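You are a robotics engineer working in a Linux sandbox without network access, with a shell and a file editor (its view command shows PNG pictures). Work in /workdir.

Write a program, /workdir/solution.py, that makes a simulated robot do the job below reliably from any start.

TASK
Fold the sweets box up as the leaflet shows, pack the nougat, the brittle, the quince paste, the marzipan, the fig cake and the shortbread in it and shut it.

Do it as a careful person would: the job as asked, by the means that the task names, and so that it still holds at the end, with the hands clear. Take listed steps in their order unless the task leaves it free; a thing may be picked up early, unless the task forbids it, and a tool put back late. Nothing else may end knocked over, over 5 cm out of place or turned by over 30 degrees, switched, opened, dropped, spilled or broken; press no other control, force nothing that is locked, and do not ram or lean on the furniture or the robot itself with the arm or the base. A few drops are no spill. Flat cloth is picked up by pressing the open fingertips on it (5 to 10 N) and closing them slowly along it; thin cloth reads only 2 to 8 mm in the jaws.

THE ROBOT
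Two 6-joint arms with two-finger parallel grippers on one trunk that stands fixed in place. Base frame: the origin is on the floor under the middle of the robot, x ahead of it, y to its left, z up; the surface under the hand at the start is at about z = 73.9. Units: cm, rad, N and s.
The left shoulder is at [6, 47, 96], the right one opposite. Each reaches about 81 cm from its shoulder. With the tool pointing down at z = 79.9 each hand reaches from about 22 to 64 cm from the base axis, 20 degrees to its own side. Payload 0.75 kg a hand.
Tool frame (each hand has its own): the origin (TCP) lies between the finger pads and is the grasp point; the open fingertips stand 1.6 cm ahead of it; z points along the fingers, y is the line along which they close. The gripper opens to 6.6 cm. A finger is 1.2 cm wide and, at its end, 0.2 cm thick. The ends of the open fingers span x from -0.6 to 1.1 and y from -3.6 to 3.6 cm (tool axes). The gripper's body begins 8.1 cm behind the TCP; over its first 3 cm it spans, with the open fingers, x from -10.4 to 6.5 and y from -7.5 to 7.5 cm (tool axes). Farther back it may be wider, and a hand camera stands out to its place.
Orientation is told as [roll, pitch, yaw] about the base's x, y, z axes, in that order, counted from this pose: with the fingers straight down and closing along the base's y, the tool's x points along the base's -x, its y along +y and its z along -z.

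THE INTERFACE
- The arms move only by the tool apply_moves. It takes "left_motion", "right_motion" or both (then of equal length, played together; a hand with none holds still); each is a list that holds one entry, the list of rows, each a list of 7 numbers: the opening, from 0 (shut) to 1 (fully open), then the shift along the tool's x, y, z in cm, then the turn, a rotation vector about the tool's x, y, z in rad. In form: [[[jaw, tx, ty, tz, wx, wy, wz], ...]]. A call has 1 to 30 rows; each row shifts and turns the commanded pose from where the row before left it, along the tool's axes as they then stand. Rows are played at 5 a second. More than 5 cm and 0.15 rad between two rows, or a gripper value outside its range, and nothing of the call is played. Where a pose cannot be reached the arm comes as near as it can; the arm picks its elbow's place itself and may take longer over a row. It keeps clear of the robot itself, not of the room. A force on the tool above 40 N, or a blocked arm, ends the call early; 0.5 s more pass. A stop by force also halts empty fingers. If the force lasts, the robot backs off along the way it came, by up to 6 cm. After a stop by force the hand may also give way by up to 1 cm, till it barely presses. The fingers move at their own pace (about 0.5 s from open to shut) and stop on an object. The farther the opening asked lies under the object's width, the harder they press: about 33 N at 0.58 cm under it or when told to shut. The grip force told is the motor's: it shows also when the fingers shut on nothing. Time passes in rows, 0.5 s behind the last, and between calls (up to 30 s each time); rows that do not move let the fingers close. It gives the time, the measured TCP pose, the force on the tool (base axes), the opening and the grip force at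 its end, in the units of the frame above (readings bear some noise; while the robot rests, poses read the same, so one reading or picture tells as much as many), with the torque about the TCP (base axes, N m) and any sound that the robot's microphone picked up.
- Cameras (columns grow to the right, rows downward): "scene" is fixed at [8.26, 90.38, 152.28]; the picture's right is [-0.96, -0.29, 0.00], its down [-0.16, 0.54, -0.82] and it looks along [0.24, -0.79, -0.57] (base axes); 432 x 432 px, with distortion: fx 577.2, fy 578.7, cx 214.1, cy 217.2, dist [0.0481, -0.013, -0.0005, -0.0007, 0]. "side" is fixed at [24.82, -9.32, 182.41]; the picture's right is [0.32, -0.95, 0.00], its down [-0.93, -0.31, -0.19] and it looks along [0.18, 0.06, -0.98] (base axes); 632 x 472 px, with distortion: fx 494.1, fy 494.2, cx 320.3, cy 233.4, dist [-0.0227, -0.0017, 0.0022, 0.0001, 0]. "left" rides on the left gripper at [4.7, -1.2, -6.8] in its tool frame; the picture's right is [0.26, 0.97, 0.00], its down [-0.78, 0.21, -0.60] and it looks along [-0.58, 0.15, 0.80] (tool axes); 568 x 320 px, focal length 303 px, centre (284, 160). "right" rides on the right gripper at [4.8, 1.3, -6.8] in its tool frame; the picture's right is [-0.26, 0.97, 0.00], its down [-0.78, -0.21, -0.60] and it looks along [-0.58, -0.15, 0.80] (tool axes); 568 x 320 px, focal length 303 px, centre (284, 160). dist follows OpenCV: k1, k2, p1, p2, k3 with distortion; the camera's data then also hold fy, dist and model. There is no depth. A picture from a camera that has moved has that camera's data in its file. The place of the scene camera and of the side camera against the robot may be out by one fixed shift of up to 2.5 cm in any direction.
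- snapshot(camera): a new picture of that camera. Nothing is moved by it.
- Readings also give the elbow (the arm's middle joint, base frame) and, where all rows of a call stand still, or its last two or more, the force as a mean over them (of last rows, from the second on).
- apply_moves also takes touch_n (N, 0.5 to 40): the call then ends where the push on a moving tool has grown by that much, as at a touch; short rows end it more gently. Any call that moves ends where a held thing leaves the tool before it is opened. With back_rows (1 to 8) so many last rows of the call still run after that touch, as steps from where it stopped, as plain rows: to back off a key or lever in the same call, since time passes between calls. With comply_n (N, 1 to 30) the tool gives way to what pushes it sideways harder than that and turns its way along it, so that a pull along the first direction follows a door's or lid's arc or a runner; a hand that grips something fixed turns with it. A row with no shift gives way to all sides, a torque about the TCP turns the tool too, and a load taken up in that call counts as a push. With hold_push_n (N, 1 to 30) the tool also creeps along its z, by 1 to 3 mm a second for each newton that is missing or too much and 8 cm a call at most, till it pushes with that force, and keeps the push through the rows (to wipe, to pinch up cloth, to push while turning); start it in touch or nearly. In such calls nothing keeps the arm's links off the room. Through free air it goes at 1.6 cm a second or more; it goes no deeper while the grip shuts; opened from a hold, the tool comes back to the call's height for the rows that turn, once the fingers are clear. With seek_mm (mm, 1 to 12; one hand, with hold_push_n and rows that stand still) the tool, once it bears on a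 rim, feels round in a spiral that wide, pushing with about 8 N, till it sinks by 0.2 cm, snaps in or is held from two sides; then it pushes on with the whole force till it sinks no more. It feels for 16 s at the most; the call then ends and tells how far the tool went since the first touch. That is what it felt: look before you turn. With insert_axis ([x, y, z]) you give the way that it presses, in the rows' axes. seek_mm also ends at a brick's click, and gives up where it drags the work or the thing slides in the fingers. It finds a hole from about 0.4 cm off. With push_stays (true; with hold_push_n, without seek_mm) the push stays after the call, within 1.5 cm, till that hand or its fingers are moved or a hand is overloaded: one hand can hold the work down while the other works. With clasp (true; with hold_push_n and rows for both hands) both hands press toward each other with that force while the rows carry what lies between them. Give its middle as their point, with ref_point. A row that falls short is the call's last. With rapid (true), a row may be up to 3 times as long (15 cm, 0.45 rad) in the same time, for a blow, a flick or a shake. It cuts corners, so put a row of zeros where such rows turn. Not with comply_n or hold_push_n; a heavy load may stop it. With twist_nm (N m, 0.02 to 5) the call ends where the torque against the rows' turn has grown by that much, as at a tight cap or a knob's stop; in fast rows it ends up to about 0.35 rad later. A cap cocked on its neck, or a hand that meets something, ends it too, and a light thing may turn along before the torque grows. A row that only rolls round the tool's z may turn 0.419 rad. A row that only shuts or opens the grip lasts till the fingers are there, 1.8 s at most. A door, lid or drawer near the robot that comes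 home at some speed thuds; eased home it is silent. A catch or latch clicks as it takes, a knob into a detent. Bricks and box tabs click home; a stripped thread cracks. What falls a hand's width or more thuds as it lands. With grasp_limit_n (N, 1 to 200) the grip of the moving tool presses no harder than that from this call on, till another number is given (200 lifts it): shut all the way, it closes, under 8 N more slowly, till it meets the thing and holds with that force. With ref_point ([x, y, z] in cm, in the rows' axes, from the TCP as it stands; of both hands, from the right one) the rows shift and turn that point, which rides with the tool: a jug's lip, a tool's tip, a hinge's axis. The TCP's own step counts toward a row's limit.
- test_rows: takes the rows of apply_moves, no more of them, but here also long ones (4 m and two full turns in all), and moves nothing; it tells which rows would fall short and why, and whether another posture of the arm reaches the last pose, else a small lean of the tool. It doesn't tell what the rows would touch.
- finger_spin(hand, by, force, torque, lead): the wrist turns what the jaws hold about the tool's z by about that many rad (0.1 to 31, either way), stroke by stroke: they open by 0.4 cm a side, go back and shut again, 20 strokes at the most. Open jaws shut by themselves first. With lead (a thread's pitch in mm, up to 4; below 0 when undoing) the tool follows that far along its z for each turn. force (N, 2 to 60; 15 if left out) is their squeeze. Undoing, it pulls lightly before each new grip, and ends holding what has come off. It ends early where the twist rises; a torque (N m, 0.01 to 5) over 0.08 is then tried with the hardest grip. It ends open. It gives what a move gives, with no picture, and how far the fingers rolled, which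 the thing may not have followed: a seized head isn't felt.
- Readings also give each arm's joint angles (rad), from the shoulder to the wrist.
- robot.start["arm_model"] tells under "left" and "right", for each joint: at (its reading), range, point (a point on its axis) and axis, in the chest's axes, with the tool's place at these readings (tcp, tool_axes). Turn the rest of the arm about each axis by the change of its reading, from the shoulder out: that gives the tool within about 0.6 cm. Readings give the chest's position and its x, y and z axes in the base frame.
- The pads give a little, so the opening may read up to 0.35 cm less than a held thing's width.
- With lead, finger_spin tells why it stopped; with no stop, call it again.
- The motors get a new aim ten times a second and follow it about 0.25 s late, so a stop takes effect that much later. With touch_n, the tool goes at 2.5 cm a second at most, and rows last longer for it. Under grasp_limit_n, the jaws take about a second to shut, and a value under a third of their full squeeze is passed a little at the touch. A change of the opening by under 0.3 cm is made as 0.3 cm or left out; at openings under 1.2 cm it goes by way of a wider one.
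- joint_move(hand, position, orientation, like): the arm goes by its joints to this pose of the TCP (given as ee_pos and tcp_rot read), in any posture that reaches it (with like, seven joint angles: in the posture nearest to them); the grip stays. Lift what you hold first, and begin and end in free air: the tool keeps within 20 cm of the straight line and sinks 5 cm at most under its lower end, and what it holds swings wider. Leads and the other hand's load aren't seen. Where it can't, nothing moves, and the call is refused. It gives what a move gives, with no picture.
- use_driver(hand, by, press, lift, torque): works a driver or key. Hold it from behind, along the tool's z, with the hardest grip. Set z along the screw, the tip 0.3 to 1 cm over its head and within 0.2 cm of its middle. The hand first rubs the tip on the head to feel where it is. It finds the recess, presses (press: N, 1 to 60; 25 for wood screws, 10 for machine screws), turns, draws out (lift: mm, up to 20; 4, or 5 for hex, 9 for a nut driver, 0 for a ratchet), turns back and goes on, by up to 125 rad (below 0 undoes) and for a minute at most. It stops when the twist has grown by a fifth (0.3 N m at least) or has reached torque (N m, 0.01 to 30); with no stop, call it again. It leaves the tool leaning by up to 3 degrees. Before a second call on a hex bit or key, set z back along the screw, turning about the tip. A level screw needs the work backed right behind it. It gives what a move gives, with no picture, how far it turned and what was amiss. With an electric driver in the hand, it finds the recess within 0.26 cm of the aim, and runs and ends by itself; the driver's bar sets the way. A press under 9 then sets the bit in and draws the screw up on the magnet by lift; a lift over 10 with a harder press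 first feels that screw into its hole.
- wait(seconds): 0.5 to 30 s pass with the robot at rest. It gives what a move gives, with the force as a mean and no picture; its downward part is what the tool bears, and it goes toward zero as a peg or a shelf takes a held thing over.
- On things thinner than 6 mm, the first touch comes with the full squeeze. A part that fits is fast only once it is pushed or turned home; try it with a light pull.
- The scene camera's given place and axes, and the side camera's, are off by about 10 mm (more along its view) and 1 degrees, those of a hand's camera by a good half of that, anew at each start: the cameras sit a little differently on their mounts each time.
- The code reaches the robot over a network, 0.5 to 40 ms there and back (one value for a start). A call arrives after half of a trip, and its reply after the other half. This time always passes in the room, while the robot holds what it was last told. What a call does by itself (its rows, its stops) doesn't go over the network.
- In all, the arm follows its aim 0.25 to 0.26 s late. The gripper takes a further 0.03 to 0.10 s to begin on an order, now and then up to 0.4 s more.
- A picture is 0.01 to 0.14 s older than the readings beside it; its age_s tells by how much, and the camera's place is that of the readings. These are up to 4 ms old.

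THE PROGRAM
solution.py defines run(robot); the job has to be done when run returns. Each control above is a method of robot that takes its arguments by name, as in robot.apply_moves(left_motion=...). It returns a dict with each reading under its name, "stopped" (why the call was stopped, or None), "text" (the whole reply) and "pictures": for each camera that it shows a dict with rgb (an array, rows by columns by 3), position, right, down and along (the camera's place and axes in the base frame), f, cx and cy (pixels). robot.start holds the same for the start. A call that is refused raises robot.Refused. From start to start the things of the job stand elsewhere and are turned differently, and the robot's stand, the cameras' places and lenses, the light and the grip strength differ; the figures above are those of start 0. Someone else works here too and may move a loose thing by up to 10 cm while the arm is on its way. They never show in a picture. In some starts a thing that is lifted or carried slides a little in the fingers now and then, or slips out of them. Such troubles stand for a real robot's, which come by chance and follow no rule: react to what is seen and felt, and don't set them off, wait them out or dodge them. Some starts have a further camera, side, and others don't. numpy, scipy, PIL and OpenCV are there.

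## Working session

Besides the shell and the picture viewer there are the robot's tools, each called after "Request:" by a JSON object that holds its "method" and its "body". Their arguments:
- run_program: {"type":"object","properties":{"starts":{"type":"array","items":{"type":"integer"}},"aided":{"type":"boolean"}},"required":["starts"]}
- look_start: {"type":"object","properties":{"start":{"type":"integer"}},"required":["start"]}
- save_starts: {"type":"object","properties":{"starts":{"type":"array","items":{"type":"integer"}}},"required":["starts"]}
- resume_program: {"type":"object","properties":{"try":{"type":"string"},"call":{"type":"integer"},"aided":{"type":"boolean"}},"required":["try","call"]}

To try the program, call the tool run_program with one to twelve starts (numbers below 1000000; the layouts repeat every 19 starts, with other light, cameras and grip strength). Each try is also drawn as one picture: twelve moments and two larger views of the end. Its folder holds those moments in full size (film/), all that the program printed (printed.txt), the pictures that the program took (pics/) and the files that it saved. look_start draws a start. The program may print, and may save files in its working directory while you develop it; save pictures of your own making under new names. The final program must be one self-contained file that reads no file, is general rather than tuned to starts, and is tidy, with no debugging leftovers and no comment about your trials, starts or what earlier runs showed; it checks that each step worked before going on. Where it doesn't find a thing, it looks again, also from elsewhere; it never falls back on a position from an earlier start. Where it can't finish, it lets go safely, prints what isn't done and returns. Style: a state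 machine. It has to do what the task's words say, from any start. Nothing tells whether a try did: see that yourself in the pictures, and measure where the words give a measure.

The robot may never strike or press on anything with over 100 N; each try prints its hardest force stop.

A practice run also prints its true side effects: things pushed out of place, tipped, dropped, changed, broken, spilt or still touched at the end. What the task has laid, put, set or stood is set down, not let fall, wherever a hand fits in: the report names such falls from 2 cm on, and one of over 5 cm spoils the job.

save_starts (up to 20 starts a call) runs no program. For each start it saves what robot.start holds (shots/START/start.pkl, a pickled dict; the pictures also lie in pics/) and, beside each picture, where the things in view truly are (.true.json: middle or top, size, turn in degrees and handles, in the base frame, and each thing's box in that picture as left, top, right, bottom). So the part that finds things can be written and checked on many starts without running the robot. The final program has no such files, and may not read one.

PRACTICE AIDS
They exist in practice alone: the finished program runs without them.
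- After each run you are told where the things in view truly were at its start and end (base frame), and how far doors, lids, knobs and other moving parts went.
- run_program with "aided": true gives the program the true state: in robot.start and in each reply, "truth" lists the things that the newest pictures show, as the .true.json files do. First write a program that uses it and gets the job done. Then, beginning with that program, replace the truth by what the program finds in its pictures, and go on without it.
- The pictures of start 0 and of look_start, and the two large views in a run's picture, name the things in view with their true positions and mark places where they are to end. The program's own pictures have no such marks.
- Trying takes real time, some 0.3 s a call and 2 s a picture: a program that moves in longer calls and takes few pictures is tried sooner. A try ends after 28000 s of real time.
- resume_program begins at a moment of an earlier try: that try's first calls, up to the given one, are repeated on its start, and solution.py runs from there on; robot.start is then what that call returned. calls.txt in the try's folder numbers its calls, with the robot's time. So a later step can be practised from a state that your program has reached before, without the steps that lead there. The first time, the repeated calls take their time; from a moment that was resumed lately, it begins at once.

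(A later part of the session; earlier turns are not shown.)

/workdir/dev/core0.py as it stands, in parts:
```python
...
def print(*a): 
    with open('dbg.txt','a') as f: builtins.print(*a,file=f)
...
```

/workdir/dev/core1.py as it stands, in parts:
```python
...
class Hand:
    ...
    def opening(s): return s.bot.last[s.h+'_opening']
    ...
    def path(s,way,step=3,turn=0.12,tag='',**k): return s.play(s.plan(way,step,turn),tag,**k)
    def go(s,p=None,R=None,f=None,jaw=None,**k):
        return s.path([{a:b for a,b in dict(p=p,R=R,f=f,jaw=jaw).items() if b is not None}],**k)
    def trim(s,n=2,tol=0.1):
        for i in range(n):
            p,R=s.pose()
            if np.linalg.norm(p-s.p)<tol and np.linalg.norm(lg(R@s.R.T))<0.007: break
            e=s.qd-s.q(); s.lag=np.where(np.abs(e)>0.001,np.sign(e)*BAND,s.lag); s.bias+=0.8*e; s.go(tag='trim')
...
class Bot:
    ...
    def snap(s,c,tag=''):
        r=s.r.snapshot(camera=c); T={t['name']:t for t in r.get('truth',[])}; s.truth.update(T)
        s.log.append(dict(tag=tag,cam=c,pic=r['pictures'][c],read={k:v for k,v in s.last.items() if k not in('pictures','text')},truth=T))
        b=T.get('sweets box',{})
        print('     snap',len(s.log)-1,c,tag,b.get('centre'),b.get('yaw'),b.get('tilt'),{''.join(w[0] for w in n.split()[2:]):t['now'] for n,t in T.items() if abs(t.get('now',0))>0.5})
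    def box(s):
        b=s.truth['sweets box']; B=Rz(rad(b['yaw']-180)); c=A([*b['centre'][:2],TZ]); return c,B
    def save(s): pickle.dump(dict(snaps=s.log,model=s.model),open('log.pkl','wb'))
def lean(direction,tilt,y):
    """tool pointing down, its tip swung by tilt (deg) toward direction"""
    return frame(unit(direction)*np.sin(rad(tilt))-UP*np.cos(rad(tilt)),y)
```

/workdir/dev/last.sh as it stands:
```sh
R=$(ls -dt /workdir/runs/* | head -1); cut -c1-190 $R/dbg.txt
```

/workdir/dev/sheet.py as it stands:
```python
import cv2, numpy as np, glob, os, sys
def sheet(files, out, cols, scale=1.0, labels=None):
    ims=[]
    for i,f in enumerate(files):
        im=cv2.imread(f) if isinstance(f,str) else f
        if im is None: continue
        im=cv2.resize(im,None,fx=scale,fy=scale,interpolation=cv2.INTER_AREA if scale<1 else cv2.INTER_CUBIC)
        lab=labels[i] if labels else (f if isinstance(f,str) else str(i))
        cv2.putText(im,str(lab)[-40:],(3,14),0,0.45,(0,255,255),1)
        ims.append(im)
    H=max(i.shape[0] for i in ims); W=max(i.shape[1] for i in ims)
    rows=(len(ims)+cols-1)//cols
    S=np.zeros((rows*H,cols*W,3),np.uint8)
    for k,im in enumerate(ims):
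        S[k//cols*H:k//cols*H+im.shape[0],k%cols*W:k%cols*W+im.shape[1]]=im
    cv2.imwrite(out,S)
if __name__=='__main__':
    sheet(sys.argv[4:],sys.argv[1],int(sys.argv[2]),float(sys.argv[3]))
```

```bash
cd /workdir
cat > solution.py <<'E'
import sys; sys.path.insert(0,'/workdir/dev')
from core1 import *
def run(robot):
    b=Bot(robot,17); L,R=b.L,b.R
    b.snap('right'); c,B=b.box(); U,V=B[:,0],B[:,1]
    RR=lean(U,3,U); H=c-10.15*U-2*V+0.3*UP
    I=H+1.4*U
    R.go(I-3.3*RR[:,1]+2*UP,RR); R.trim(); R.go(I-3.3*RR[:,1]+.6*UP); R.trim(); R.go(I-3.3*RR[:,1],f=[0,0,-15])
    R.path([dict(jaw=0,n=3)],grasp_limit_n=14); b.snap('right')
    for a in (3,7,11,15,20,25,30,35,40):
        RR=lean(U,-a,U); R.go(I-R.opening()/2*RR[:,1],RR,turn=0.04); b.snap('right')
        if R.opening()<4.3: break
    R.path([dict(jaw=6.6,n=2)]); b.snap('right'); R.go(R.p+5*UP,f=[0,0,0]); b.snap('right'); b.snap('scene')
    b.save()
E
```

```text
(no output)
```

Request:
{"method": "resume_program", "body": {"try": "006_start17", "call": 10, "aided": true}}

```text
start 17: the program ran to its end; ended at 29 s after 20 calls; force stops 0; side effects: none; picture: runs/008_start17/film.png
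truly, at the start (base frame, cm): sweets box middle [41.2, -15.1, 74.0], turned -179.0 degrees; nougat middle [28.4, 10.8, 74.8], turned 5.0 degrees; sweets box inside top [41.2, -15.3, 74.2], turned -179.0 degrees; brittle middle [29.3, 21.3, 74.8], turned -24.0 degrees; quince paste middle [39.0, 9.9, 74.8], turned -4.0 degrees; marzipan middle [40.4, 23.0, 74.8], turned -30.0 degrees; fig cake middle [56.7, 9.2, 74.8], turned 20.0 degrees; shortbread middle [48.5, 11.5, 74.8], turned 36.0 degrees; sweets box inner wall middle [40.9, 3.0, 74.0], turned to 0.0 degrees (shut 90.0, open 0.0); sweets box right side middle [28.6, -15.4, 74.0], turned to 0.0 degrees (shut 90.0, open 0.0); sweets box wall top middle [40.9, 0.3, 74.0], turned to -0.0 degrees (shut 90.0, open 0.0); sweets box right front ear middle [28.4, -2.6, 74.0], turned to -0.0 degrees (shut 90.0, open 0.0); sweets box front wall middle [41.0, -2.5, 74.0], turned to -0.0 degrees (shut 90.0, open 0.0); sweets box right back ear middle [28.8, -27.9, 74.0], turned to 0.0 degrees (shut 90.0, open 0.0); sweets box back wall middle [41.4, -27.8, 74.0], turned to -0.0 degrees (shut 90.0, open 0.0); sweets box left side middle [53.8, -14.9, 74.0], turned to 0.0 degrees (shut 90.0, open 0.0)
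truly, at the end (base frame, cm): sweets box middle [45.5, -14.7, 74.0], turned -179.0 degrees; nougat middle [28.4, 10.8, 74.8], turned 5.0 degrees; sweets box inside top [45.5, -14.9, 74.2], turned -179.0 degrees; brittle middle [29.3, 21.3, 74.8], turned -24.0 degrees; quince paste middle [39.0, 9.9, 74.8], turned -4.0 degrees; marzipan middle [40.4, 23.0, 74.8], turned -30.0 degrees; fig cake middle [56.7, 9.2, 74.8], turned 20.0 degrees; shortbread middle [48.5, 11.5, 74.8], turned 36.0 degrees; sweets box right side middle [32.9, -14.9, 74.1], turned to 0.1 degrees (shut 90.0, open 0.0); sweets box right back ear middle [33.1, -27.5, 74.1], turned to 0.0 degrees (shut 90.0, open 0.0); sweets box right front ear middle [32.7, -2.2, 74.1], turned to 0.1 degrees (shut 90.0, open 0.0); sweets box back wall middle [45.7, -27.3, 74.0], turned to 0.0 degrees (shut 90.0, open 0.0); sweets box front wall middle [45.3, -2.1, 74.1], turned to 0.0 degrees (shut 90.0, open 0.0); sweets box wall top middle [45.2, 0.7, 74.1], turned to 0.0 degrees (shut 90.0, open 0.0); sweets box right lid wing middle [34.3, -40.0, 74.1], turned to 0.0 degrees (shut 90.0, open 0.0); sweets box inner wall middle [45.2, 3.4, 74.1], turned to 0.0 degrees (shut 90.0, open 0.0)
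truly, parts that move: sweets box inner wall turns from 90 (shut) to 0 (open) degrees: 0 at the start, 0 to 0 on the way, 0 at the end; sweets box right side turns from 90 (shut) to 0 (open) degrees: 0 at the start, 0 to 12 on the way, 0.1 at the end; sweets box wall top turns from 90 (shut) to 0 (open) degrees: -0 at the start, -0 to -0 on the way, 0 at the end; sweets box right front ear turns from 90 (shut) to 0 (open) degrees: -0 at the start, -0 to 0.1 on the way, 0.1 at the end; sweets box front wall turns from 90 (shut) to 0 (open) degrees: -0 at the start, -0 to -0 on the way, 0 at the end; sweets box right back ear turns from 90 (shut) to 0 (open) degrees: 0 at the start, 0 to 0 on the way, 0 at the end; sweets box back wall turns from 90 (shut) to 0 (open) degrees: -0 at the start, -0 to -0 on the way, 0 at the end; sweets box left side turns from 90 (shut) to 0 (open) degrees: 0 at the start, 0 to 0 on the way, 0 at the end
```

```bash
cd /workdir; bash dev/last.sh | tail -n +7
```

```text
 16.2 r  [ 32.6 -17.3  74. ] e [-0.2 -0.1 -0. ] [-0.3  0.2 -0.9] F [-1. -3. 20.] j 6.58 0.0 
 22.2 r  [ 32.7 -17.2  74. ] e [-0.1 -0.  -0. ] [-0.2  0.2 -0.7] F [-1. -1. 22.] j 5.95 12.2 
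     snap 1 right  [44.6, -14.9, 74.0] -179.0 0 {}
 23.9 r  [ 32.7 -17.2  74.3] e [-0.4 -0.  -0.1] [-0.5  0.1 -0.7] F [-7. -6. 19.] j 5.94 14.2 
     snap 2 right  [44.6, -14.9, 74.0] -179.0 0 {'rs': 7.4}
 24.8 r  [ 32.7 -17.2  74.5] e [-0.4 -0.  -0.1] [-0.9 -0.2 -0.5] F [-8. -6. 19.] j 5.9 14.0 
     snap 3 right  [44.6, -14.9, 74.0] -179.0 0 {'rs': 12.0}
 26.4 r  [ 33.6 -17.3  74.5] e [ 0.4 -0.1 -0.3] [-0.3 -1.   1.4] F [ 1.  1. 10.] j 3.42 0.1 
     snap 4 right  [44.6, -14.9, 74.0] -179.0 0 {}
 28.2 r  [ 33.4 -17.1  74.7] e [ 0.2  0.1 -0. ] [ 0.1 -0.9  1.6] F [-0.  2.  4.] j 6.53 0.1 
     snap 5 right  [45.5, -14.7, 74.0] -179.0 0 {}
 29.2 r  [ 33.1 -17.1  79.5] e [-0.1  0.1 -0.3] [-0.   0.   0.4] F [-1. -1. -4.] j 6.58 0.0 
     snap 6 right  [45.5, -14.7, 74.0] -179.0 0 {}
     snap 7 scene  [45.5, -14.7, 74.0] -179.0 0 {}
```

```bash
cd /workdir; cat > dev/show.py <<'E'
import pickle,cv2,numpy as np,sys,glob,os
sys.path.insert(0,'/workdir/dev')
from sheet import sheet
# usage: show.py run|- cols scale idx[:x0,y0,x1,y1] ...
run=sys.argv[1]
run=max(glob.glob('/workdir/runs/*'),key=os.path.getmtime) if run=='-' else '/workdir/runs/'+run
L=pickle.load(open(run+'/log.pkl','rb'))['snaps']; ims=[];labs=[]
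for a in sys.argv[4:]:
    k,*c=a.split(':'); s=L[int(k)]; im=s['pic']['rgb'][:,:,::-1]
    if c: x0,y0,x1,y1=map(int,c[0].split(',')); im=im[y0:y1,x0:x1]
    ims.append((255*(im/255.)**0.75).astype(np.uint8)); labs.append(f"{k} {s['cam']} {s['tag']}")
sheet(ims,'/workdir/view/a.png',int(sys.argv[2]),float(sys.argv[3]),labs)
E
python3 dev/show.py - 3 3.5 1:140,90,280,210 2:140,90,280,210 3:140,90,280,210
```

```text
(no output)
```

View /workdir/view/a.png

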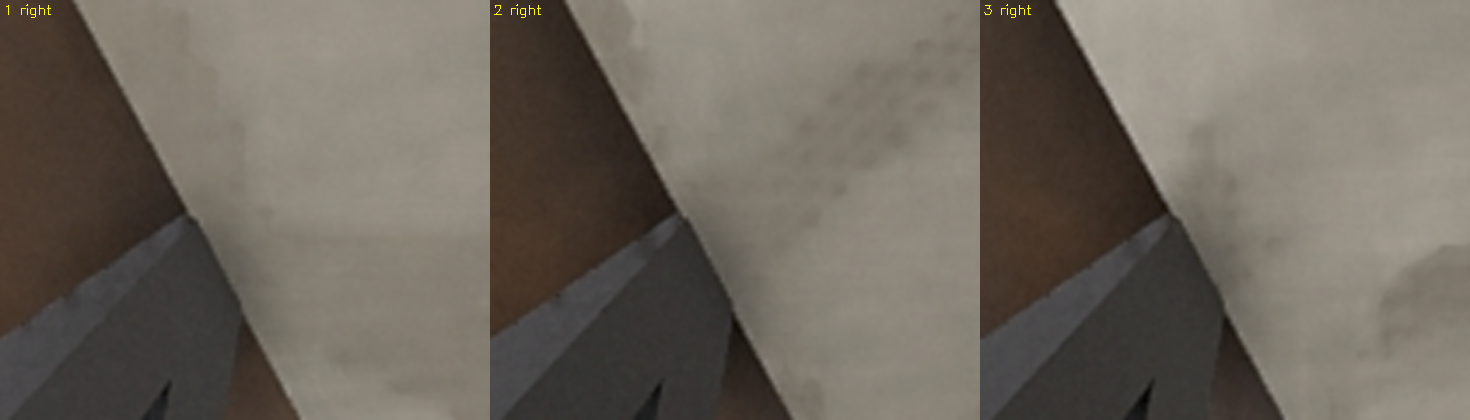

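```bash
cd /workdir; ls; ls dev runs
```

```text
dev
pics
runs
shots
solution.py
start0
view
dev:
__pycache__
armerr.py
armerr2.py
blankfit.py
camlib.py
core0.py
core1.py
fingerfit.py
last.sh
mounts.pkl
servo.py
sheet.py
show.py
trueposes.pkl

runs:
002_start0
003_start17
004_start17
005_start1
005_start14
005_start17
006_start17
007_start17
008_start17
```

```bash
cd /workdir; cat dev/core0.py; cat dev/core1.py; cat solution.py
```

```text
import numpy as np, time, pickle
from scipy.spatial.transform import Rotation as Rot
np.set_printoptions(precision=2,suppress=True,linewidth=200)
R0=np.diag([-1.,1,-1]); A=np.array; rad=np.radians
def Rof(rpy): return Rot.from_euler('xyz',rpy).as_matrix()@R0
def rv(w): return Rot.from_rotvec(w).as_matrix()
def lg(R): return Rot.from_matrix(R).as_rotvec()
def unit(v): v=A(v,float); return v/np.linalg.norm(v)
def frame(z,y):
    z=unit(z); y=A(y,float); y=unit(y-z*(y@z)); return np.column_stack([np.cross(y,z),y,z])
def Rz(a): return rv([0,0,a])
import builtins
def print(*a): 
    with open('dbg.txt','a') as f: builtins.print(*a,file=f)
class Bot:
    def __init__(s,robot):
        s.r=robot; s.last=robot.start; s.jaw={h:robot.start[h+'_opening']/6.6 for h in('left','right')}
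        s.jaw={h:min(1,max(0,v)) for h,v in s.jaw.items()}
        s.cmd={h:s.pose(h) for h in('left','right')}; s.log=[]; s.calls=[]
    def pose(s,h): return A(s.last[h+'_ee_pos'],float),Rof(s.last[h+'_tcp_rot'])
    def force(s,h): return A(s.last[h+'_force'])
    def rows(s,h,way,step,turn):
        p0,Ra=s.cmd[h]; out=[]
        for w_ in way:
            p,R=A(w_[0],float),w_[1]
            if len(w_)>2: s.jaw[h]=w_[2]
            w=lg(Ra.T@R); n=int(max(1,np.ceil(np.linalg.norm(p-p0)/step-1e-6),np.ceil(np.linalg.norm(w)/turn-1e-6)))
            for i in range(n):
                out.append([float(x) for x in [s.jaw[h],*(Ra.T@(p-p0)/n),*(w/n)]]); Ra=Ra@rv(w/n)
            p0,Ra=p,R
        s.cmd[h]=(p0,Ra); return out
    def path(s,h,way,step=3,turn=0.14,tag='',**k):
        rows=s.rows(h,way,step,turn)
        for i in range(0,len(rows),30):
            s.last=r=s.r.apply_moves(**{h+'_motion':[rows[i:i+30]]},**k)
            if r['stopped']: break
        p,R=s.pose(h); s.calls.append(dict(h=h,tag=tag,cmd=s.cmd[h],read={a:v for a,v in r.items() if a not in('pictures','text')}))
        print(f"{r['time_s']:6.1f} {tag} {h[0]} cmd",s.cmd[h][0],'err',p-s.cmd[h][0],np.degrees(lg(R@s.cmd[h][1].T)).round(1),'F',s.force(h),'jaw',r[h+'_opening'],r['stopped'] or '',[l for l in r['text'].split('\n') if not l.startswith(('left','right','chest','time_s'))] or '')
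        if r['stopped'] or 'hold_push_n' in k: s.cmd[h]=s.pose(h)
        return r
    def go(s,h,p,R=None,jaw=None,**k):
        return s.path(h,[(p,s.cmd[h][1] if R is None else R,s.jaw[h] if jaw is None else jaw)],**k)
    def by(s,h,d,**k): return s.go(h,s.cmd[h][0]+A(d),**k)
    def settle(s,h,p,R,n=2,tol=0.15):
        for i in range(n):
            q,Q=s.pose(h); e=A(p)-q; w=lg(R@Q.T)
            if np.linalg.norm(e)<tol and np.linalg.norm(w)<0.01: break
            s.go(h,s.cmd[h][0]+e,rv(w)@s.cmd[h][1],tag='settle')
    def snap(s,c,tag='',show=True):
        r=s.r.snapshot(camera=c); s.truth={t['name']:t for t in r.get('truth',[])}
        s.log.append(dict(tag=tag,cam=c,pic=r['pictures'][c],read={k:v for k,v in s.last.items() if k not in('pictures','text')},truth=s.truth))
        if show:
            b=s.truth.get('sweets box',{})
            print('   snap',c,tag,b.get('centre'),b.get('yaw'),b.get('tilt'),{''.join(w[0] for w in n.split()[2:]):t['now'] for n,t in s.truth.items() if abs(t.get('now',0))>0.5})
        return r['pictures'][c]
    def save(s): pickle.dump(dict(snaps=s.log,calls=s.calls,model=s.r.start.get('arm_model')),open('log.pkl','wb'))
def tcp(tip,R,y=0): return A(tip,float)-R@A([0,y,1.6])
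IDX=[0,1,3,4,5,6]
class Arm:
    def __init__(s,m,chest=(0,0,96)):
        s.q0=A(m['at'])[IDX]; s.pt=A(m['point'])[IDX]+chest; s.ax=A([unit(a) for a in A(m['axis'])[IDX]]); s.rng=A(m['range'])[IDX]
        s.p0=A(m['tcp'])+chest; U,_,V=np.linalg.svd(A(m['tool_axes']).T); s.R0=U@V
    def fk(s,q):
        R=np.eye(3); t=np.zeros(3); ax=[]; pt=[]
        for a,p,d in zip(s.ax,s.pt,q-s.q0):
            ax.append(R@a); pt.append(R@p+t); Q=rv(a*d); t=t+R@(p-Q@p); R=R@Q
        p=R@s.p0+t; ax=A(ax); pt=A(pt)
        return p,R@s.R0,np.vstack([np.cross(ax,p-pt).T,ax.T]),pt
    def ik(s,p,R,q):
        q=A(q,float)
        for i in range(40):
            a,Q,J,_=s.fk(q); e=np.r_[p-a,20*lg(R@Q.T)]
            if np.linalg.norm(e)<1e-3: break
            J=J*A([1,1,1,20,20,20])[:,None]; d=np.linalg.solve(J.T@J+0.5*np.eye(6),J.T@e)
            q=np.clip(q+d*min(1,0.4/np.abs(d).max()),s.rng[:,0],s.rng[:,1])
        return q,np.linalg.norm(e)
import numpy as np, time, pickle, builtins
from scipy.spatial.transform import Rotation as Rot
from core0 import R0,A,rad,Rof,rv,lg,unit,frame,Rz,Arm,IDX,print
TIP=A([0.33,0,1.51]); BAND=rad([.05,.65,.35,.22,.22,.25]); STIFF=A([50,300,250,9,40,10.]); UP=A([0,0,1.]); TZ=73.9
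CAL={17:dict(right=[.44,.01,.09,-.68,-.43,1.92],left=[-1.11,1.33,-1.95,-.05,3.81,0]),14:dict(right=[.8,-.36,.89,-1.07,-1.79,-.52],left=[1.55,.72,-.93,-3.84,-.06,1.49])}
class Hand:
    def __init__(s,bot,name,off):
        s.bot=bot; s.h=name; s.arm=Arm(bot.model[name]); s.off=rad(off); s.jaw=min(6.6,bot.last[name+'_opening']); s.anchor()
    def q(s):
        r=s.bot.last; return s.arm.ik(A(r[s.h+'_ee_pos']),Rof(r[s.h+'_tcp_rot']),A(r[s.h+'_joint angles'])[IDX])[0]
    def at(s,q): p,R,_,_=s.arm.fk(q+s.off); return p+R@TIP,R
    def pose(s): return s.at(s.q())
    def force(s): return A(s.bot.last[s.h+'_force'])
    def opening(s): return s.bot.last[s.h+'_opening']
    def anchor(s):
        s.qd=s.q(); s.qc=s.qd.copy(); s.lag=np.zeros(6); s.bias=np.zeros(6); s.p,s.R=s.at(s.qd); s.f=np.zeros(3)
    def solve(s,p,R,q):
        q,e=s.arm.ik(p-R@TIP,R,q+s.off); return q-s.off,e
    def row(s,qc):
        a,Ra,_,_=s.arm.fk(s.qc); b,Rb,_,_=s.arm.fk(qc); s.qc=qc; d=Ra.T@(b-a); w=lg(Ra.T@Rb)
        n=int(max(1,np.ceil(np.linalg.norm(d)/4.9),np.ceil(np.linalg.norm(w)/0.149)))
        return [[float(x) for x in (s.jaw/6.6,*(rv(-w*i/n)@d/n),*(w/n))] for i in range(n)]
    def plan(s,way,step=3,turn=0.12):
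        rows=[]
        for w_ in way:
            p=A(w_.get('p',s.p),float); R=w_.get('R',s.R); f=A(w_.get('f',s.f),float); jaw=w_.get('jaw',s.jaw); w=lg(s.R.T@R); j0=s.jaw
            n=int(max(w_.get('n',1),np.ceil(np.linalg.norm(p-s.p)/step-1e-6),np.ceil(np.linalg.norm(w)/turn-1e-6)))
            for t in np.arange(1,n+1)/n:
                q,e=s.solve(s.p+t*(p-s.p),s.R@rv(w*t),s.qd)
                if e>0.05: print('UNREACHABLE',s.h,s.p+t*(p-s.p),round(e,2))
                s.lag=np.clip(s.lag+4*(q-s.qd),-BAND,BAND); s.qd=q; J=s.arm.fk(q)[2]; s.jaw=j0+t*(jaw-j0) if w_.get('ramp') else jaw
                rows+=s.row(q+s.lag+s.bias+J[:3].T@(s.f+t*(f-s.f))/100/STIFF)
            s.p,s.R,s.f=p,R,f
        return rows
    def play(s,rows,tag='',**k):
        for i in range(0,len(rows),30):
            s.bot.last=r=s.bot.r.apply_moves(**{s.h+'_motion':[rows[i:i+30]]},**k)
            if r['stopped']: break
        s.report(tag)
        if r['stopped']: s.anchor()
        return r
    def report(s,tag):
        p,R=s.pose(); r=s.bot.last
        print(f"{r['time_s']:5.1f} {s.h[0]} {tag}",p.round(1),'e',(p-s.p).round(1),np.degrees(lg(R@s.R.T)).round(1),'F',s.force().round(0),'j',s.opening(),r[s.h+'_finger_force'],r['stopped'] or '',*[l for l in r['text'].split('\n') if not l.startswith(('left','right','chest','time_s'))])
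    def path(s,way,step=3,turn=0.12,tag='',**k): return s.play(s.plan(way,step,turn),tag,**k)
    def go(s,p=None,R=None,f=None,jaw=None,**k):
        return s.path([{a:b for a,b in dict(p=p,R=R,f=f,jaw=jaw).items() if b is not None}],**k)
    def trim(s,n=2,tol=0.1):
        for i in range(n):
            p,R=s.pose()
            if np.linalg.norm(p-s.p)<tol and np.linalg.norm(lg(R@s.R.T))<0.007: break
            e=s.qd-s.q(); s.lag=np.where(np.abs(e)>0.001,np.sign(e)*BAND,s.lag); s.bias+=0.8*e; s.go(tag='trim')
    def jump(s,p,R):
        q,e=s.solve(A(p,float),R,s.qd); a,Q,_,_=s.arm.fk(q)
        s.bot.last=s.bot.r.joint_move(hand=s.h,position=[float(x) for x in a],orientation=[float(x) for x in Rot.from_matrix(Q@R0).as_euler('xyz')],like=[float(x) for x in np.insert(q,2,0)])
        s.lag=np.clip(4*(q-s.qd),-BAND,BAND)*0; s.qd=q; s.qc=q.copy(); s.bias*=0; s.p,s.R,s.f=A(p,float),R,np.zeros(3); s.report('jump')
class Bot:
    def __init__(s,robot,start):
        s.r=robot; s.last=robot.start; s.log=[]; s.truth={}
        s.model=pickle.load(open(f'/workdir/shots/{start}/start.pkl','rb'))['arm_model']
        s.L=Hand(s,'left',CAL[start]['left']); s.R=Hand(s,'right',CAL[start]['right'])
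    def snap(s,c,tag=''):
        r=s.r.snapshot(camera=c); T={t['name']:t for t in r.get('truth',[])}; s.truth.update(T)
        s.log.append(dict(tag=tag,cam=c,pic=r['pictures'][c],read={k:v for k,v in s.last.items() if k not in('pictures','text')},truth=T))
        b=T.get('sweets box',{})
        print('     snap',len(s.log)-1,c,tag,b.get('centre'),b.get('yaw'),b.get('tilt'),{''.join(w[0] for w in n.split()[2:]):t['now'] for n,t in T.items() if abs(t.get('now',0))>0.5})
    def box(s):
        b=s.truth['sweets box']; B=Rz(rad(b['yaw']-180)); c=A([*b['centre'][:2],TZ]); return c,B
    def save(s): pickle.dump(dict(snaps=s.log,model=s.model),open('log.pkl','wb'))
def lean(direction,tilt,y):
    """tool pointing down, its tip swung by tilt (deg) toward direction"""
    return frame(unit(direction)*np.sin(rad(tilt))-UP*np.cos(rad(tilt)),y)
import sys; sys.path.insert(0,'/workdir/dev')
from core1 import *
def run(robot):
    b=Bot(robot,17); L,R=b.L,b.R
    b.snap('right'); c,B=b.box(); U,V=B[:,0],B[:,1]
    RR=lean(U,3,U); H=c-10.15*U-2*V+0.3*UP
    I=H+1.4*U
    R.go(I-3.3*RR[:,1]+2*UP,RR); R.trim(); R.go(I-3.3*RR[:,1]+.6*UP); R.trim(); R.go(I-3.3*RR[:,1],f=[0,0,-15])
    R.path([dict(jaw=0,n=3)],grasp_limit_n=14); b.snap('right')
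    for a in (3,7,11,15,20,25,30,35,40):
        RR=lean(U,-a,U); R.go(I-R.opening()/2*RR[:,1],RR,turn=0.04); b.snap('right')
        if R.opening()<4.3: break
    R.path([dict(jaw=6.6,n=2)]); b.snap('right'); R.go(R.p+5*UP,f=[0,0,0]); b.snap('right'); b.snap('scene')
    b.save()
```

View /workdir/start0/pics/000_side.png

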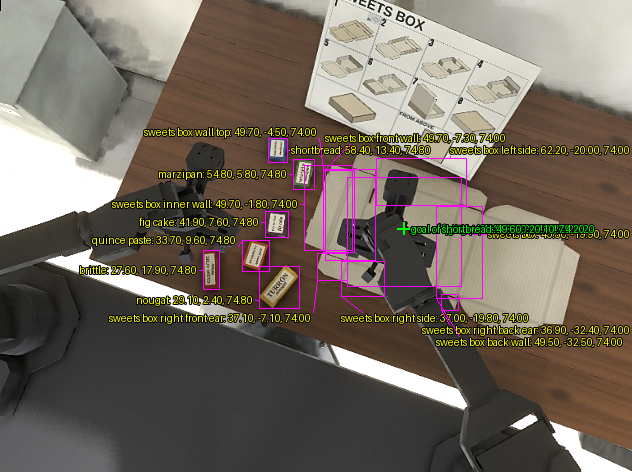

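```bash
cd /workdir; cat dev/show.py dev/last.sh; cat dev/blankfit.py; cat runs/008_start17/dbg.txt; python3 -c "
import json
d=json.load(open('shots/17/pics/000_side.true.json'))
for t in (d if isinstance(d,list) else d.get('things',d)): print(t)
"
```

```text
import pickle,cv2,numpy as np,sys,glob,os
sys.path.insert(0,'/workdir/dev')
from sheet import sheet
# usage: show.py run|- cols scale idx[:x0,y0,x1,y1] ...
run=sys.argv[1]
run=max(glob.glob('/workdir/runs/*'),key=os.path.getmtime) if run=='-' else '/workdir/runs/'+run
L=pickle.load(open(run+'/log.pkl','rb'))['snaps']; ims=[];labs=[]
for a in sys.argv[4:]:
    k,*c=a.split(':'); s=L[int(k)]; im=s['pic']['rgb'][:,:,::-1]
    if c: x0,y0,x1,y1=map(int,c[0].split(',')); im=im[y0:y1,x0:x1]
    ims.append((255*(im/255.)**0.75).astype(np.uint8)); labs.append(f"{k} {s['cam']} {s['tag']}")
sheet(ims,'/workdir/view/a.png',int(sys.argv[2]),float(sys.argv[3]),labs)
R=$(ls -dt /workdir/runs/* | head -1); cut -c1-190 $R/dbg.txt
import pickle,cv2,numpy as np,sys
sys.path.insert(0,'/workdir/dev')
from core0 import Rof,rv,lg,A,unit,Rz,Arm,IDX
from scipy.optimize import least_squares
from scipy.ndimage import map_coordinates
from sheet import sheet
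np.set_printoptions(precision=2,suppress=True,linewidth=200)
mounts=pickle.load(open('/workdir/dev/mounts.pkl','rb'))
# half outline (u>0), card on the left when walking along; each row: start, end
SEG=A([[0,20.3,4.0,20.3],[4.2,20.65,7.2,20.65],[7.6,20.3,9.85,20.3],[9.85,20.3,9.85,15.9],
 [10.5,15.75,13.9,15.75],[13.9,15.75,14.9,13.9],[14.9,13.9,14.9,10.1],[15.05,9.8,15.05,-9.8],[14.9,-10.1,14.9,-13.5],[14.9,-13.5,13.9,-15.4],[13.9,-15.4,10.5,-15.4],
 [10.2,-15.8,11.6,-16.6],[11.6,-16.6,13.0,-18.4],[13.0,-18.4,13.8,-20.3],[13.8,-20.5,13.8,-32.3],[13.8,-32.3,9.9,-33.7],[9.2,-34.6,8.1,-38.5],[8.1,-38.5,0,-38.5],
 [7.5,9.3,4.0,9.3],[4.0,9.75,7.5,9.75],[10.2,15.0,10.2,10.2],[10.5,10.2,10.5,15.0],[10.1,-10.2,10.1,-15.0],[10.5,-15.0,10.5,-10.2]])
SEG[18]=[4.0,9.3,7.5,9.3]; SEG[19]=[7.5,9.75,4.0,9.75]
def samples(SEG,step=0.5):
    out=[]
    for k,s in enumerate(SEG):
        L=np.hypot(*(s[2:]-s[:2])); n=max(2,int(L/step))
        for t in (np.arange(n)+.5)/n:
            for sg in(1,-1): out.append((k,t,sg))
    return A(out)
SM=samples(SEG); K=SM[:,0].astype(int)
def pts(SEG):
    s=SEG[K]; p=s[:,:2]+SM[:,1:2]*(s[:,2:]-s[:,:2]); d=s[:,2:]-s[:,:2]; n=np.c_[-d[:,1],d[:,0]]/np.linalg.norm(d,axis=1)[:,None]
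    m=np.c_[SM[:,2],np.ones(len(SM))]
    return np.c_[p*m,0*K],np.c_[n*m,0*K]
def proj(pos,R,P,f=303.4):
    q=(P-pos)@R.T; return q[:,:2]/np.maximum(q[:,2:],.5)*f+[283.5,159.5]
def fmask(mt,o):
    M=np.zeros((320,568),np.uint8)
    for sg in(-1,1):
        V=A([[-.5,0,1.6],[.5,0,1.6],[.5,.17,1.6],[-3,.6,-5.5],[1.9,3.4,-5.5],[2.4,0.5,-5.5],[-3,3.4,-5.5],[2,2,-3],[2.8,3.4,-4.5]]); V[:,1]=sg*(V[:,1]+o/2)
        cv2.fillConvexPoly(M,cv2.convexHull(proj(*mt,V).astype(np.int32)),1)
    return cv2.dilate(M,np.ones((7,7)))
def search(im,M,pos,R,P,N,rng):
    uv=proj(pos,R,P); T=np.cross(N,[0,0,1]); t=proj(pos,R,P+T*.1)-uv; n=np.c_[t[:,1],-t[:,0]]; n/=np.linalg.norm(n,axis=1)[:,None]+1e-9
    n*=np.sign(((proj(pos,R,P+N*.1)-uv)*n).sum(1))[:,None]
    ts=np.arange(-rng,rng+.1,.5); X=uv[:,None]+ts[None,:,None]*n[:,None]
    pr=map_coordinates(im,[X[...,1],X[...,0]],order=1,mode='nearest'); bad=map_coordinates(M,[X[...,1],X[...,0]],order=0,cval=1)
    g=-np.gradient(pr,axis=1)*(bad==0); i=np.argmax(g[:,1:-1]*(1-0.3*np.abs(ts[1:-1])/rng),1)+1; r=np.arange(len(P))
    off=0.5*(g[r,i-1]-g[r,i+1])/(g[r,i-1]-2*g[r,i]+g[r,i+1]-1e-6)
    ok=(g[r,i]>3)&(bad[:,len(ts)//2]==0)&(((P-pos)@R[2])>3)
    return ok,uv+(ts[i]+.5*np.clip(off,-1,1))[:,None]*n,n
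V=[]
for run in ('005_start17','005_start14','005_start1'):
    D=pickle.load(open(f'/workdir/runs/{run}/log.pkl','rb')); T={k:t for s in D['snaps'] for k,t in s['truth'].items()}
    c=A(T['sweets box']['centre']); d=A(T['sweets box inner wall']['centre'])-T['sweets box lid flap']['centre']; yaw=np.arctan2(-d[0],d[1]); c[2]=74.2; B=Rz(yaw)
    for s in D['snaps']:
        if s['tag']!='cal': continue
        h=s['cam']; mt=mounts[run+h]; Rt=Rof(s['read'][h+'_tcp_rot']); pt=A(s['read'][h+'_ee_pos'])
        im=cv2.GaussianBlur(s['pic']['rgb'].astype(np.float32)[:,:,1],(0,0),0.8)
        V.append(dict(run=run,h=h,s=s,mt=mt,im=im,M=fmask(mt,6.6),pos=B.T@(pt+Rt@mt[0]-c),R=mt[1]@Rt.T@B,B=B,c=c,model=D['model'][h],tip=B.T@(pt-c)))
def cam(v,x): Q=rv(x[3:]); return v['tip']+Q@(v['pos']-v['tip'])+x[:3],v['R']@Q.T
def fit(v,x,ranges,P,N):
    for rng in ranges:
        ok,obs,n=search(v['im'],v['M'],*cam(v,x),P,N,rng)
        if rng>6: ok&=K<18
        f=lambda x:np.r_[((proj(*cam(v,x),P[ok])-obs[ok])*n[ok]).sum(1),x/A([.7,.7,.7,.06,.06,.06])*max(1,rng/4)]
        sol=least_squares(f,x,loss='cauchy',f_scale=max(.5,rng/6),max_nfev=8); x=sol.x
    v.update(x=x,ok=ok,obs=obs,n=n,r=sol.fun[:-6]); return (np.abs(sol.fun[:-6])<1.5).sum()
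P,N=pts(SEG); rs=np.random.default_rng(0)
for v in V:
    best=[(fit(v,np.r_[0,0,0,rs.normal(size=3)*.05*(i>0)],(36,24,16,10,6,4),P,N),v['x']) for i in range(3)]
    fit(v,max(best,key=lambda b:b[0])[1],(4,3),P,N)
S0=SEG.copy(); Nn=S0[:,2:]-S0[:,:2]; Nn=np.c_[-Nn[:,1],Nn[:,0]]/np.linalg.norm(Nn,axis=1)[:,None]
for it in range(8):
    rows=[];rhs=[]
    for v in V:
        ok=v['ok']; 
        if ok.sum()<30 or np.median(np.abs(v['r']))>1: continue
        a=((proj(*cam(v,v['x']),(P+N*.01)[ok])-proj(*cam(v,v['x']),P[ok]))*v['n'][ok]).sum(1)/.01; w=1/np.sqrt(1+v['r']**2)
        J=np.zeros((ok.sum(),2*len(SEG))); r=np.arange(ok.sum()); J[r,2*K[ok]]=a*(1-SM[ok,1])*w; J[r,2*K[ok]+1]=a*SM[ok,1]*w; rows.append(J); rhs.append(-v['r']*w)
    J=np.vstack(rows); d=np.linalg.solve(J.T@J+30*np.eye(J.shape[1]),J.T@np.concatenate(rhs)).reshape(-1,2)
    SEG[:,:2]+=d[:,:1]*Nn; SEG[:,2:]+=d[:,1:]*Nn; P,N=pts(SEG)
    for v in V: fit(v,v['x'],(5,3),P,N)
print(SEG); print(np.round([np.median(np.abs(v['r'])) for v in V],2))
out=[]
for v in V:
    pos,R=cam(v,v['x']); Rt=(v['mt'][1].T@R@v['B'].T).T; pt=v['B']@pos+v['c']-Rt@v['mt'][0]
    Jn=np.array([(((proj(*cam(v,v['x']+1e-4*e),P[v['ok']])-proj(pos,R,P[v['ok']]))*v['n'][v['ok']]).sum(1))/1e-4 for e in np.eye(6)]).T
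    out.append(dict(run=v['run'],h=v['h'],read=v['s']['read'],p=pt,R=Rt,n=v['ok'].sum(),med=np.median(np.abs(v['r'])),model=v['model'],H=Jn.T@Jn,B=v['B']))
pickle.dump(out,open('/workdir/dev/trueposes.pkl','wb'))
ims=[]
for v in V[::12]:
    im=v['s']['pic']['rgb'][:,:,::-1].copy()
    for p in proj(*cam(v,v['x']),P)[v['ok']]: cv2.circle(im,tuple(p.round().astype(int)),1,(0,0,255),-1)
    ims.append(im)
sheet(ims,'/workdir/view/a.png',3)
     snap 0 right  [44.8, -15.0, 74.1] -179.0 0 {}
 12.5 r  [ 33.6 -17.3  76.9] e [ 0.8 -0.1  0.9] [ 0.3 -1.3 -0.3] F [0. 1. 2.] j 6.59 0.1 
 13.3 r trim [ 32.9 -17.2  76.2] e [ 0.1 -0.   0.1] [ 0.  -0.2  0. ] F [0. 0. 2.] j 6.59 0.0 
 14.0 r trim [ 32.8 -17.2  76.1] e [0.  0.  0.1] [ 0.2 -0.1  0.2] F [-2. -3.  2.] j 6.59 0.0 
 14.8 r  [ 32.8 -17.2  74.7] e [0.  0.  0.1] [ 0.1 -0.1  0.2] F [-1. -1.  2.] j 6.59 0.0 
 15.5 r trim [ 32.8 -17.1  74.6] e [-0.   0.1 -0.1] [ 0.1 -0.  -0.1] F [-1. -2.  1.] j 6.59 0.1 
 16.2 r  [ 32.6 -17.3  74. ] e [-0.2 -0.1 -0. ] [-0.3  0.2 -0.9] F [-1. -3. 20.] j 6.58 0.0 
 22.2 r  [ 32.7 -17.2  74. ] e [-0.1 -0.  -0. ] [-0.2  0.2 -0.7] F [-1. -1. 22.] j 5.95 12.2 
     snap 1 right  [44.6, -14.9, 74.0] -179.0 0 {}
 23.9 r  [ 32.7 -17.2  74.3] e [-0.4 -0.  -0.1] [-0.5  0.1 -0.7] F [-7. -6. 19.] j 5.94 14.2 
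     snap 2 right  [44.6, -14.9, 74.0] -179.0 0 {'rs': 7.4}
 24.8 r  [ 32.7 -17.2  74.5] e [-0.4 -0.  -0.1] [-0.9 -0.2 -0.5] F [-8. -6. 19.] j 5.9 14.0 
     snap 3 right  [44.6, -14.9, 74.0] -179.0 0 {'rs': 12.0}
 26.4 r  [ 33.6 -17.3  74.5] e [ 0.4 -0.1 -0.3] [-0.3 -1.   1.4] F [ 1.  1. 10.] j 3.42 0.1 
     snap 4 right  [44.6, -14.9, 74.0] -179.0 0 {}
 28.2 r  [ 33.4 -17.1  74.7] e [ 0.2  0.1 -0. ] [ 0.1 -0.9  1.6] F [-0.  2.  4.] j 6.53 0.1 
     snap 5 right  [45.5, -14.7, 74.0] -179.0 0 {}
 29.2 r  [ 33.1 -17.1  79.5] e [-0.1  0.1 -0.3] [-0.   0.   0.4] F [-1. -1. -4.] j 6.58 0.0 
     snap 6 right  [45.5, -14.7, 74.0] -179.0 0 {}
     snap 7 scene  [45.5, -14.7, 74.0] -179.0 0 {}
{'name': 'sweets box', 'centre': [41.2, -15.1, 74.0], 'size': [20.3, 20.3, 0.3], 'yaw': -179.0, 'tilt': 0, 'foot_top_z': [73.9, 74.2], 'box': [274, 146, 367, 247]}
{'name': 'nougat', 'centre': [28.4, 10.8, 74.8], 'size': [9.0, 3.8, 1.8], 'yaw': 5.0, 'tilt': 0, 'foot_top_z': [73.9, 75.7], 'box': [227, 257, 255, 297]}
{'name': 'sweets box inside', 'top': [41.2, -15.3, 74.2], 'size': [17.6, 16.6], 'yaw': -179.0}
{'name': 'brittle', 'centre': [29.3, 21.3, 74.8], 'size': [8.5, 3.0, 1.8], 'yaw': -24.0, 'tilt': 0, 'foot_top_z': [73.9, 75.7], 'box': [191, 269, 209, 305]}
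{'name': 'quince paste', 'centre': [39.0, 9.9, 74.8], 'size': [6.0, 4.2, 1.9], 'yaw': -4.0, 'tilt': 0, 'foot_top_z': [73.9, 75.8], 'box': [221, 221, 244, 248]}
{'name': 'marzipan', 'centre': [40.4, 23.0, 74.8], 'size': [6.2, 3.6, 1.9], 'yaw': -30.0, 'tilt': 0, 'foot_top_z': [73.9, 75.8], 'box': [169, 233, 191, 260]}
{'name': 'fig cake', 'centre': [56.7, 9.2, 74.8], 'size': [5.2, 4.4, 1.9], 'yaw': 20.0, 'tilt': 0, 'foot_top_z': [73.9, 75.8], 'box': [202, 156, 228, 182]}
{'name': 'shortbread', 'centre': [48.5, 11.5, 74.8], 'size': [5.0, 4.0, 1.9], 'yaw': 36.0, 'tilt': 0, 'foot_top_z': [73.9, 75.8], 'box': [202, 189, 228, 214]}
{'name': 'sweets box inner wall', 'centre': [40.9, 3.0, 74.0], 'handles': [[40.8, 4.6, 74.0]], 'moves': 'turns', 'axis': [1.0, 0.02, 0.0], 'pivot': [40.9, 0.6, 74.0], 'now': 0.0, 'shut_open': [90.0, 0.0], 'box': [236, 180, 279, 258]}
{'name': 'sweets box right side', 'centre': [28.6, -15.4, 74.0], 'moves': 'turns', 'axis': [-0.02, 1.0, 0.0], 'pivot': [31.0, -15.3, 74.0], 'now': 0.0, 'shut_open': [90.0, 0.0], 'box': [301, 222, 383, 264]}
{'name': 'sweets box wall top', 'centre': [40.9, 0.3, 74.0], 'moves': 'turns', 'axis': [1.0, 0.02, 0.0], 'pivot': [40.9, -0.1, 74.0], 'now': -0.0, 'shut_open': [90.0, 0.0], 'box': [254, 180, 281, 253]}
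{'name': 'sweets box right front ear', 'centre': [28.4, -2.6, 74.0], 'handles': [[28.7, -0.3, 74.0]], 'moves': 'turns', 'axis': [1.0, 0.02, 0.0], 'pivot': [28.3, -5.5, 74.0], 'now': -0.0, 'shut_open': [90.0, 0.0], 'box': [279, 248, 307, 269]}
{'name': 'sweets box front wall', 'centre': [41.0, -2.5, 74.0], 'moves': 'turns', 'axis': [1.0, 0.02, 0.0], 'pivot': [41.0, -5.0, 74.0], 'now': -0.0, 'shut_open': [90.0, 0.0], 'box': [255, 172, 300, 253]}
{'name': 'sweets box right back ear', 'centre': [28.8, -27.9, 74.0], 'handles': [[29.3, -30.0, 74.0]], 'moves': 'turns', 'axis': [-1.0, -0.02, 0.0], 'pivot': [28.7, -25.2, 74.0], 'now': 0.0, 'shut_open': [90.0, 0.0], 'box': [378, 213, 402, 237]}
{'name': 'sweets box back wall', 'centre': [41.4, -27.8, 74.0], 'moves': 'turns', 'axis': [-1.0, -0.02, 0.0], 'pivot': [41.4, -25.3, 74.0], 'now': -0.0, 'shut_open': [90.0, 0.0], 'box': [349, 140, 394, 213]}
{'name': 'sweets box left side', 'centre': [53.8, -14.9, 74.0], 'moves': 'turns', 'axis': [0.02, -1.0, 0.0], 'pivot': [51.3, -14.9, 74.0], 'now': 0.0, 'shut_open': [90.0, 0.0], 'box': [269, 130, 347, 172]}
```

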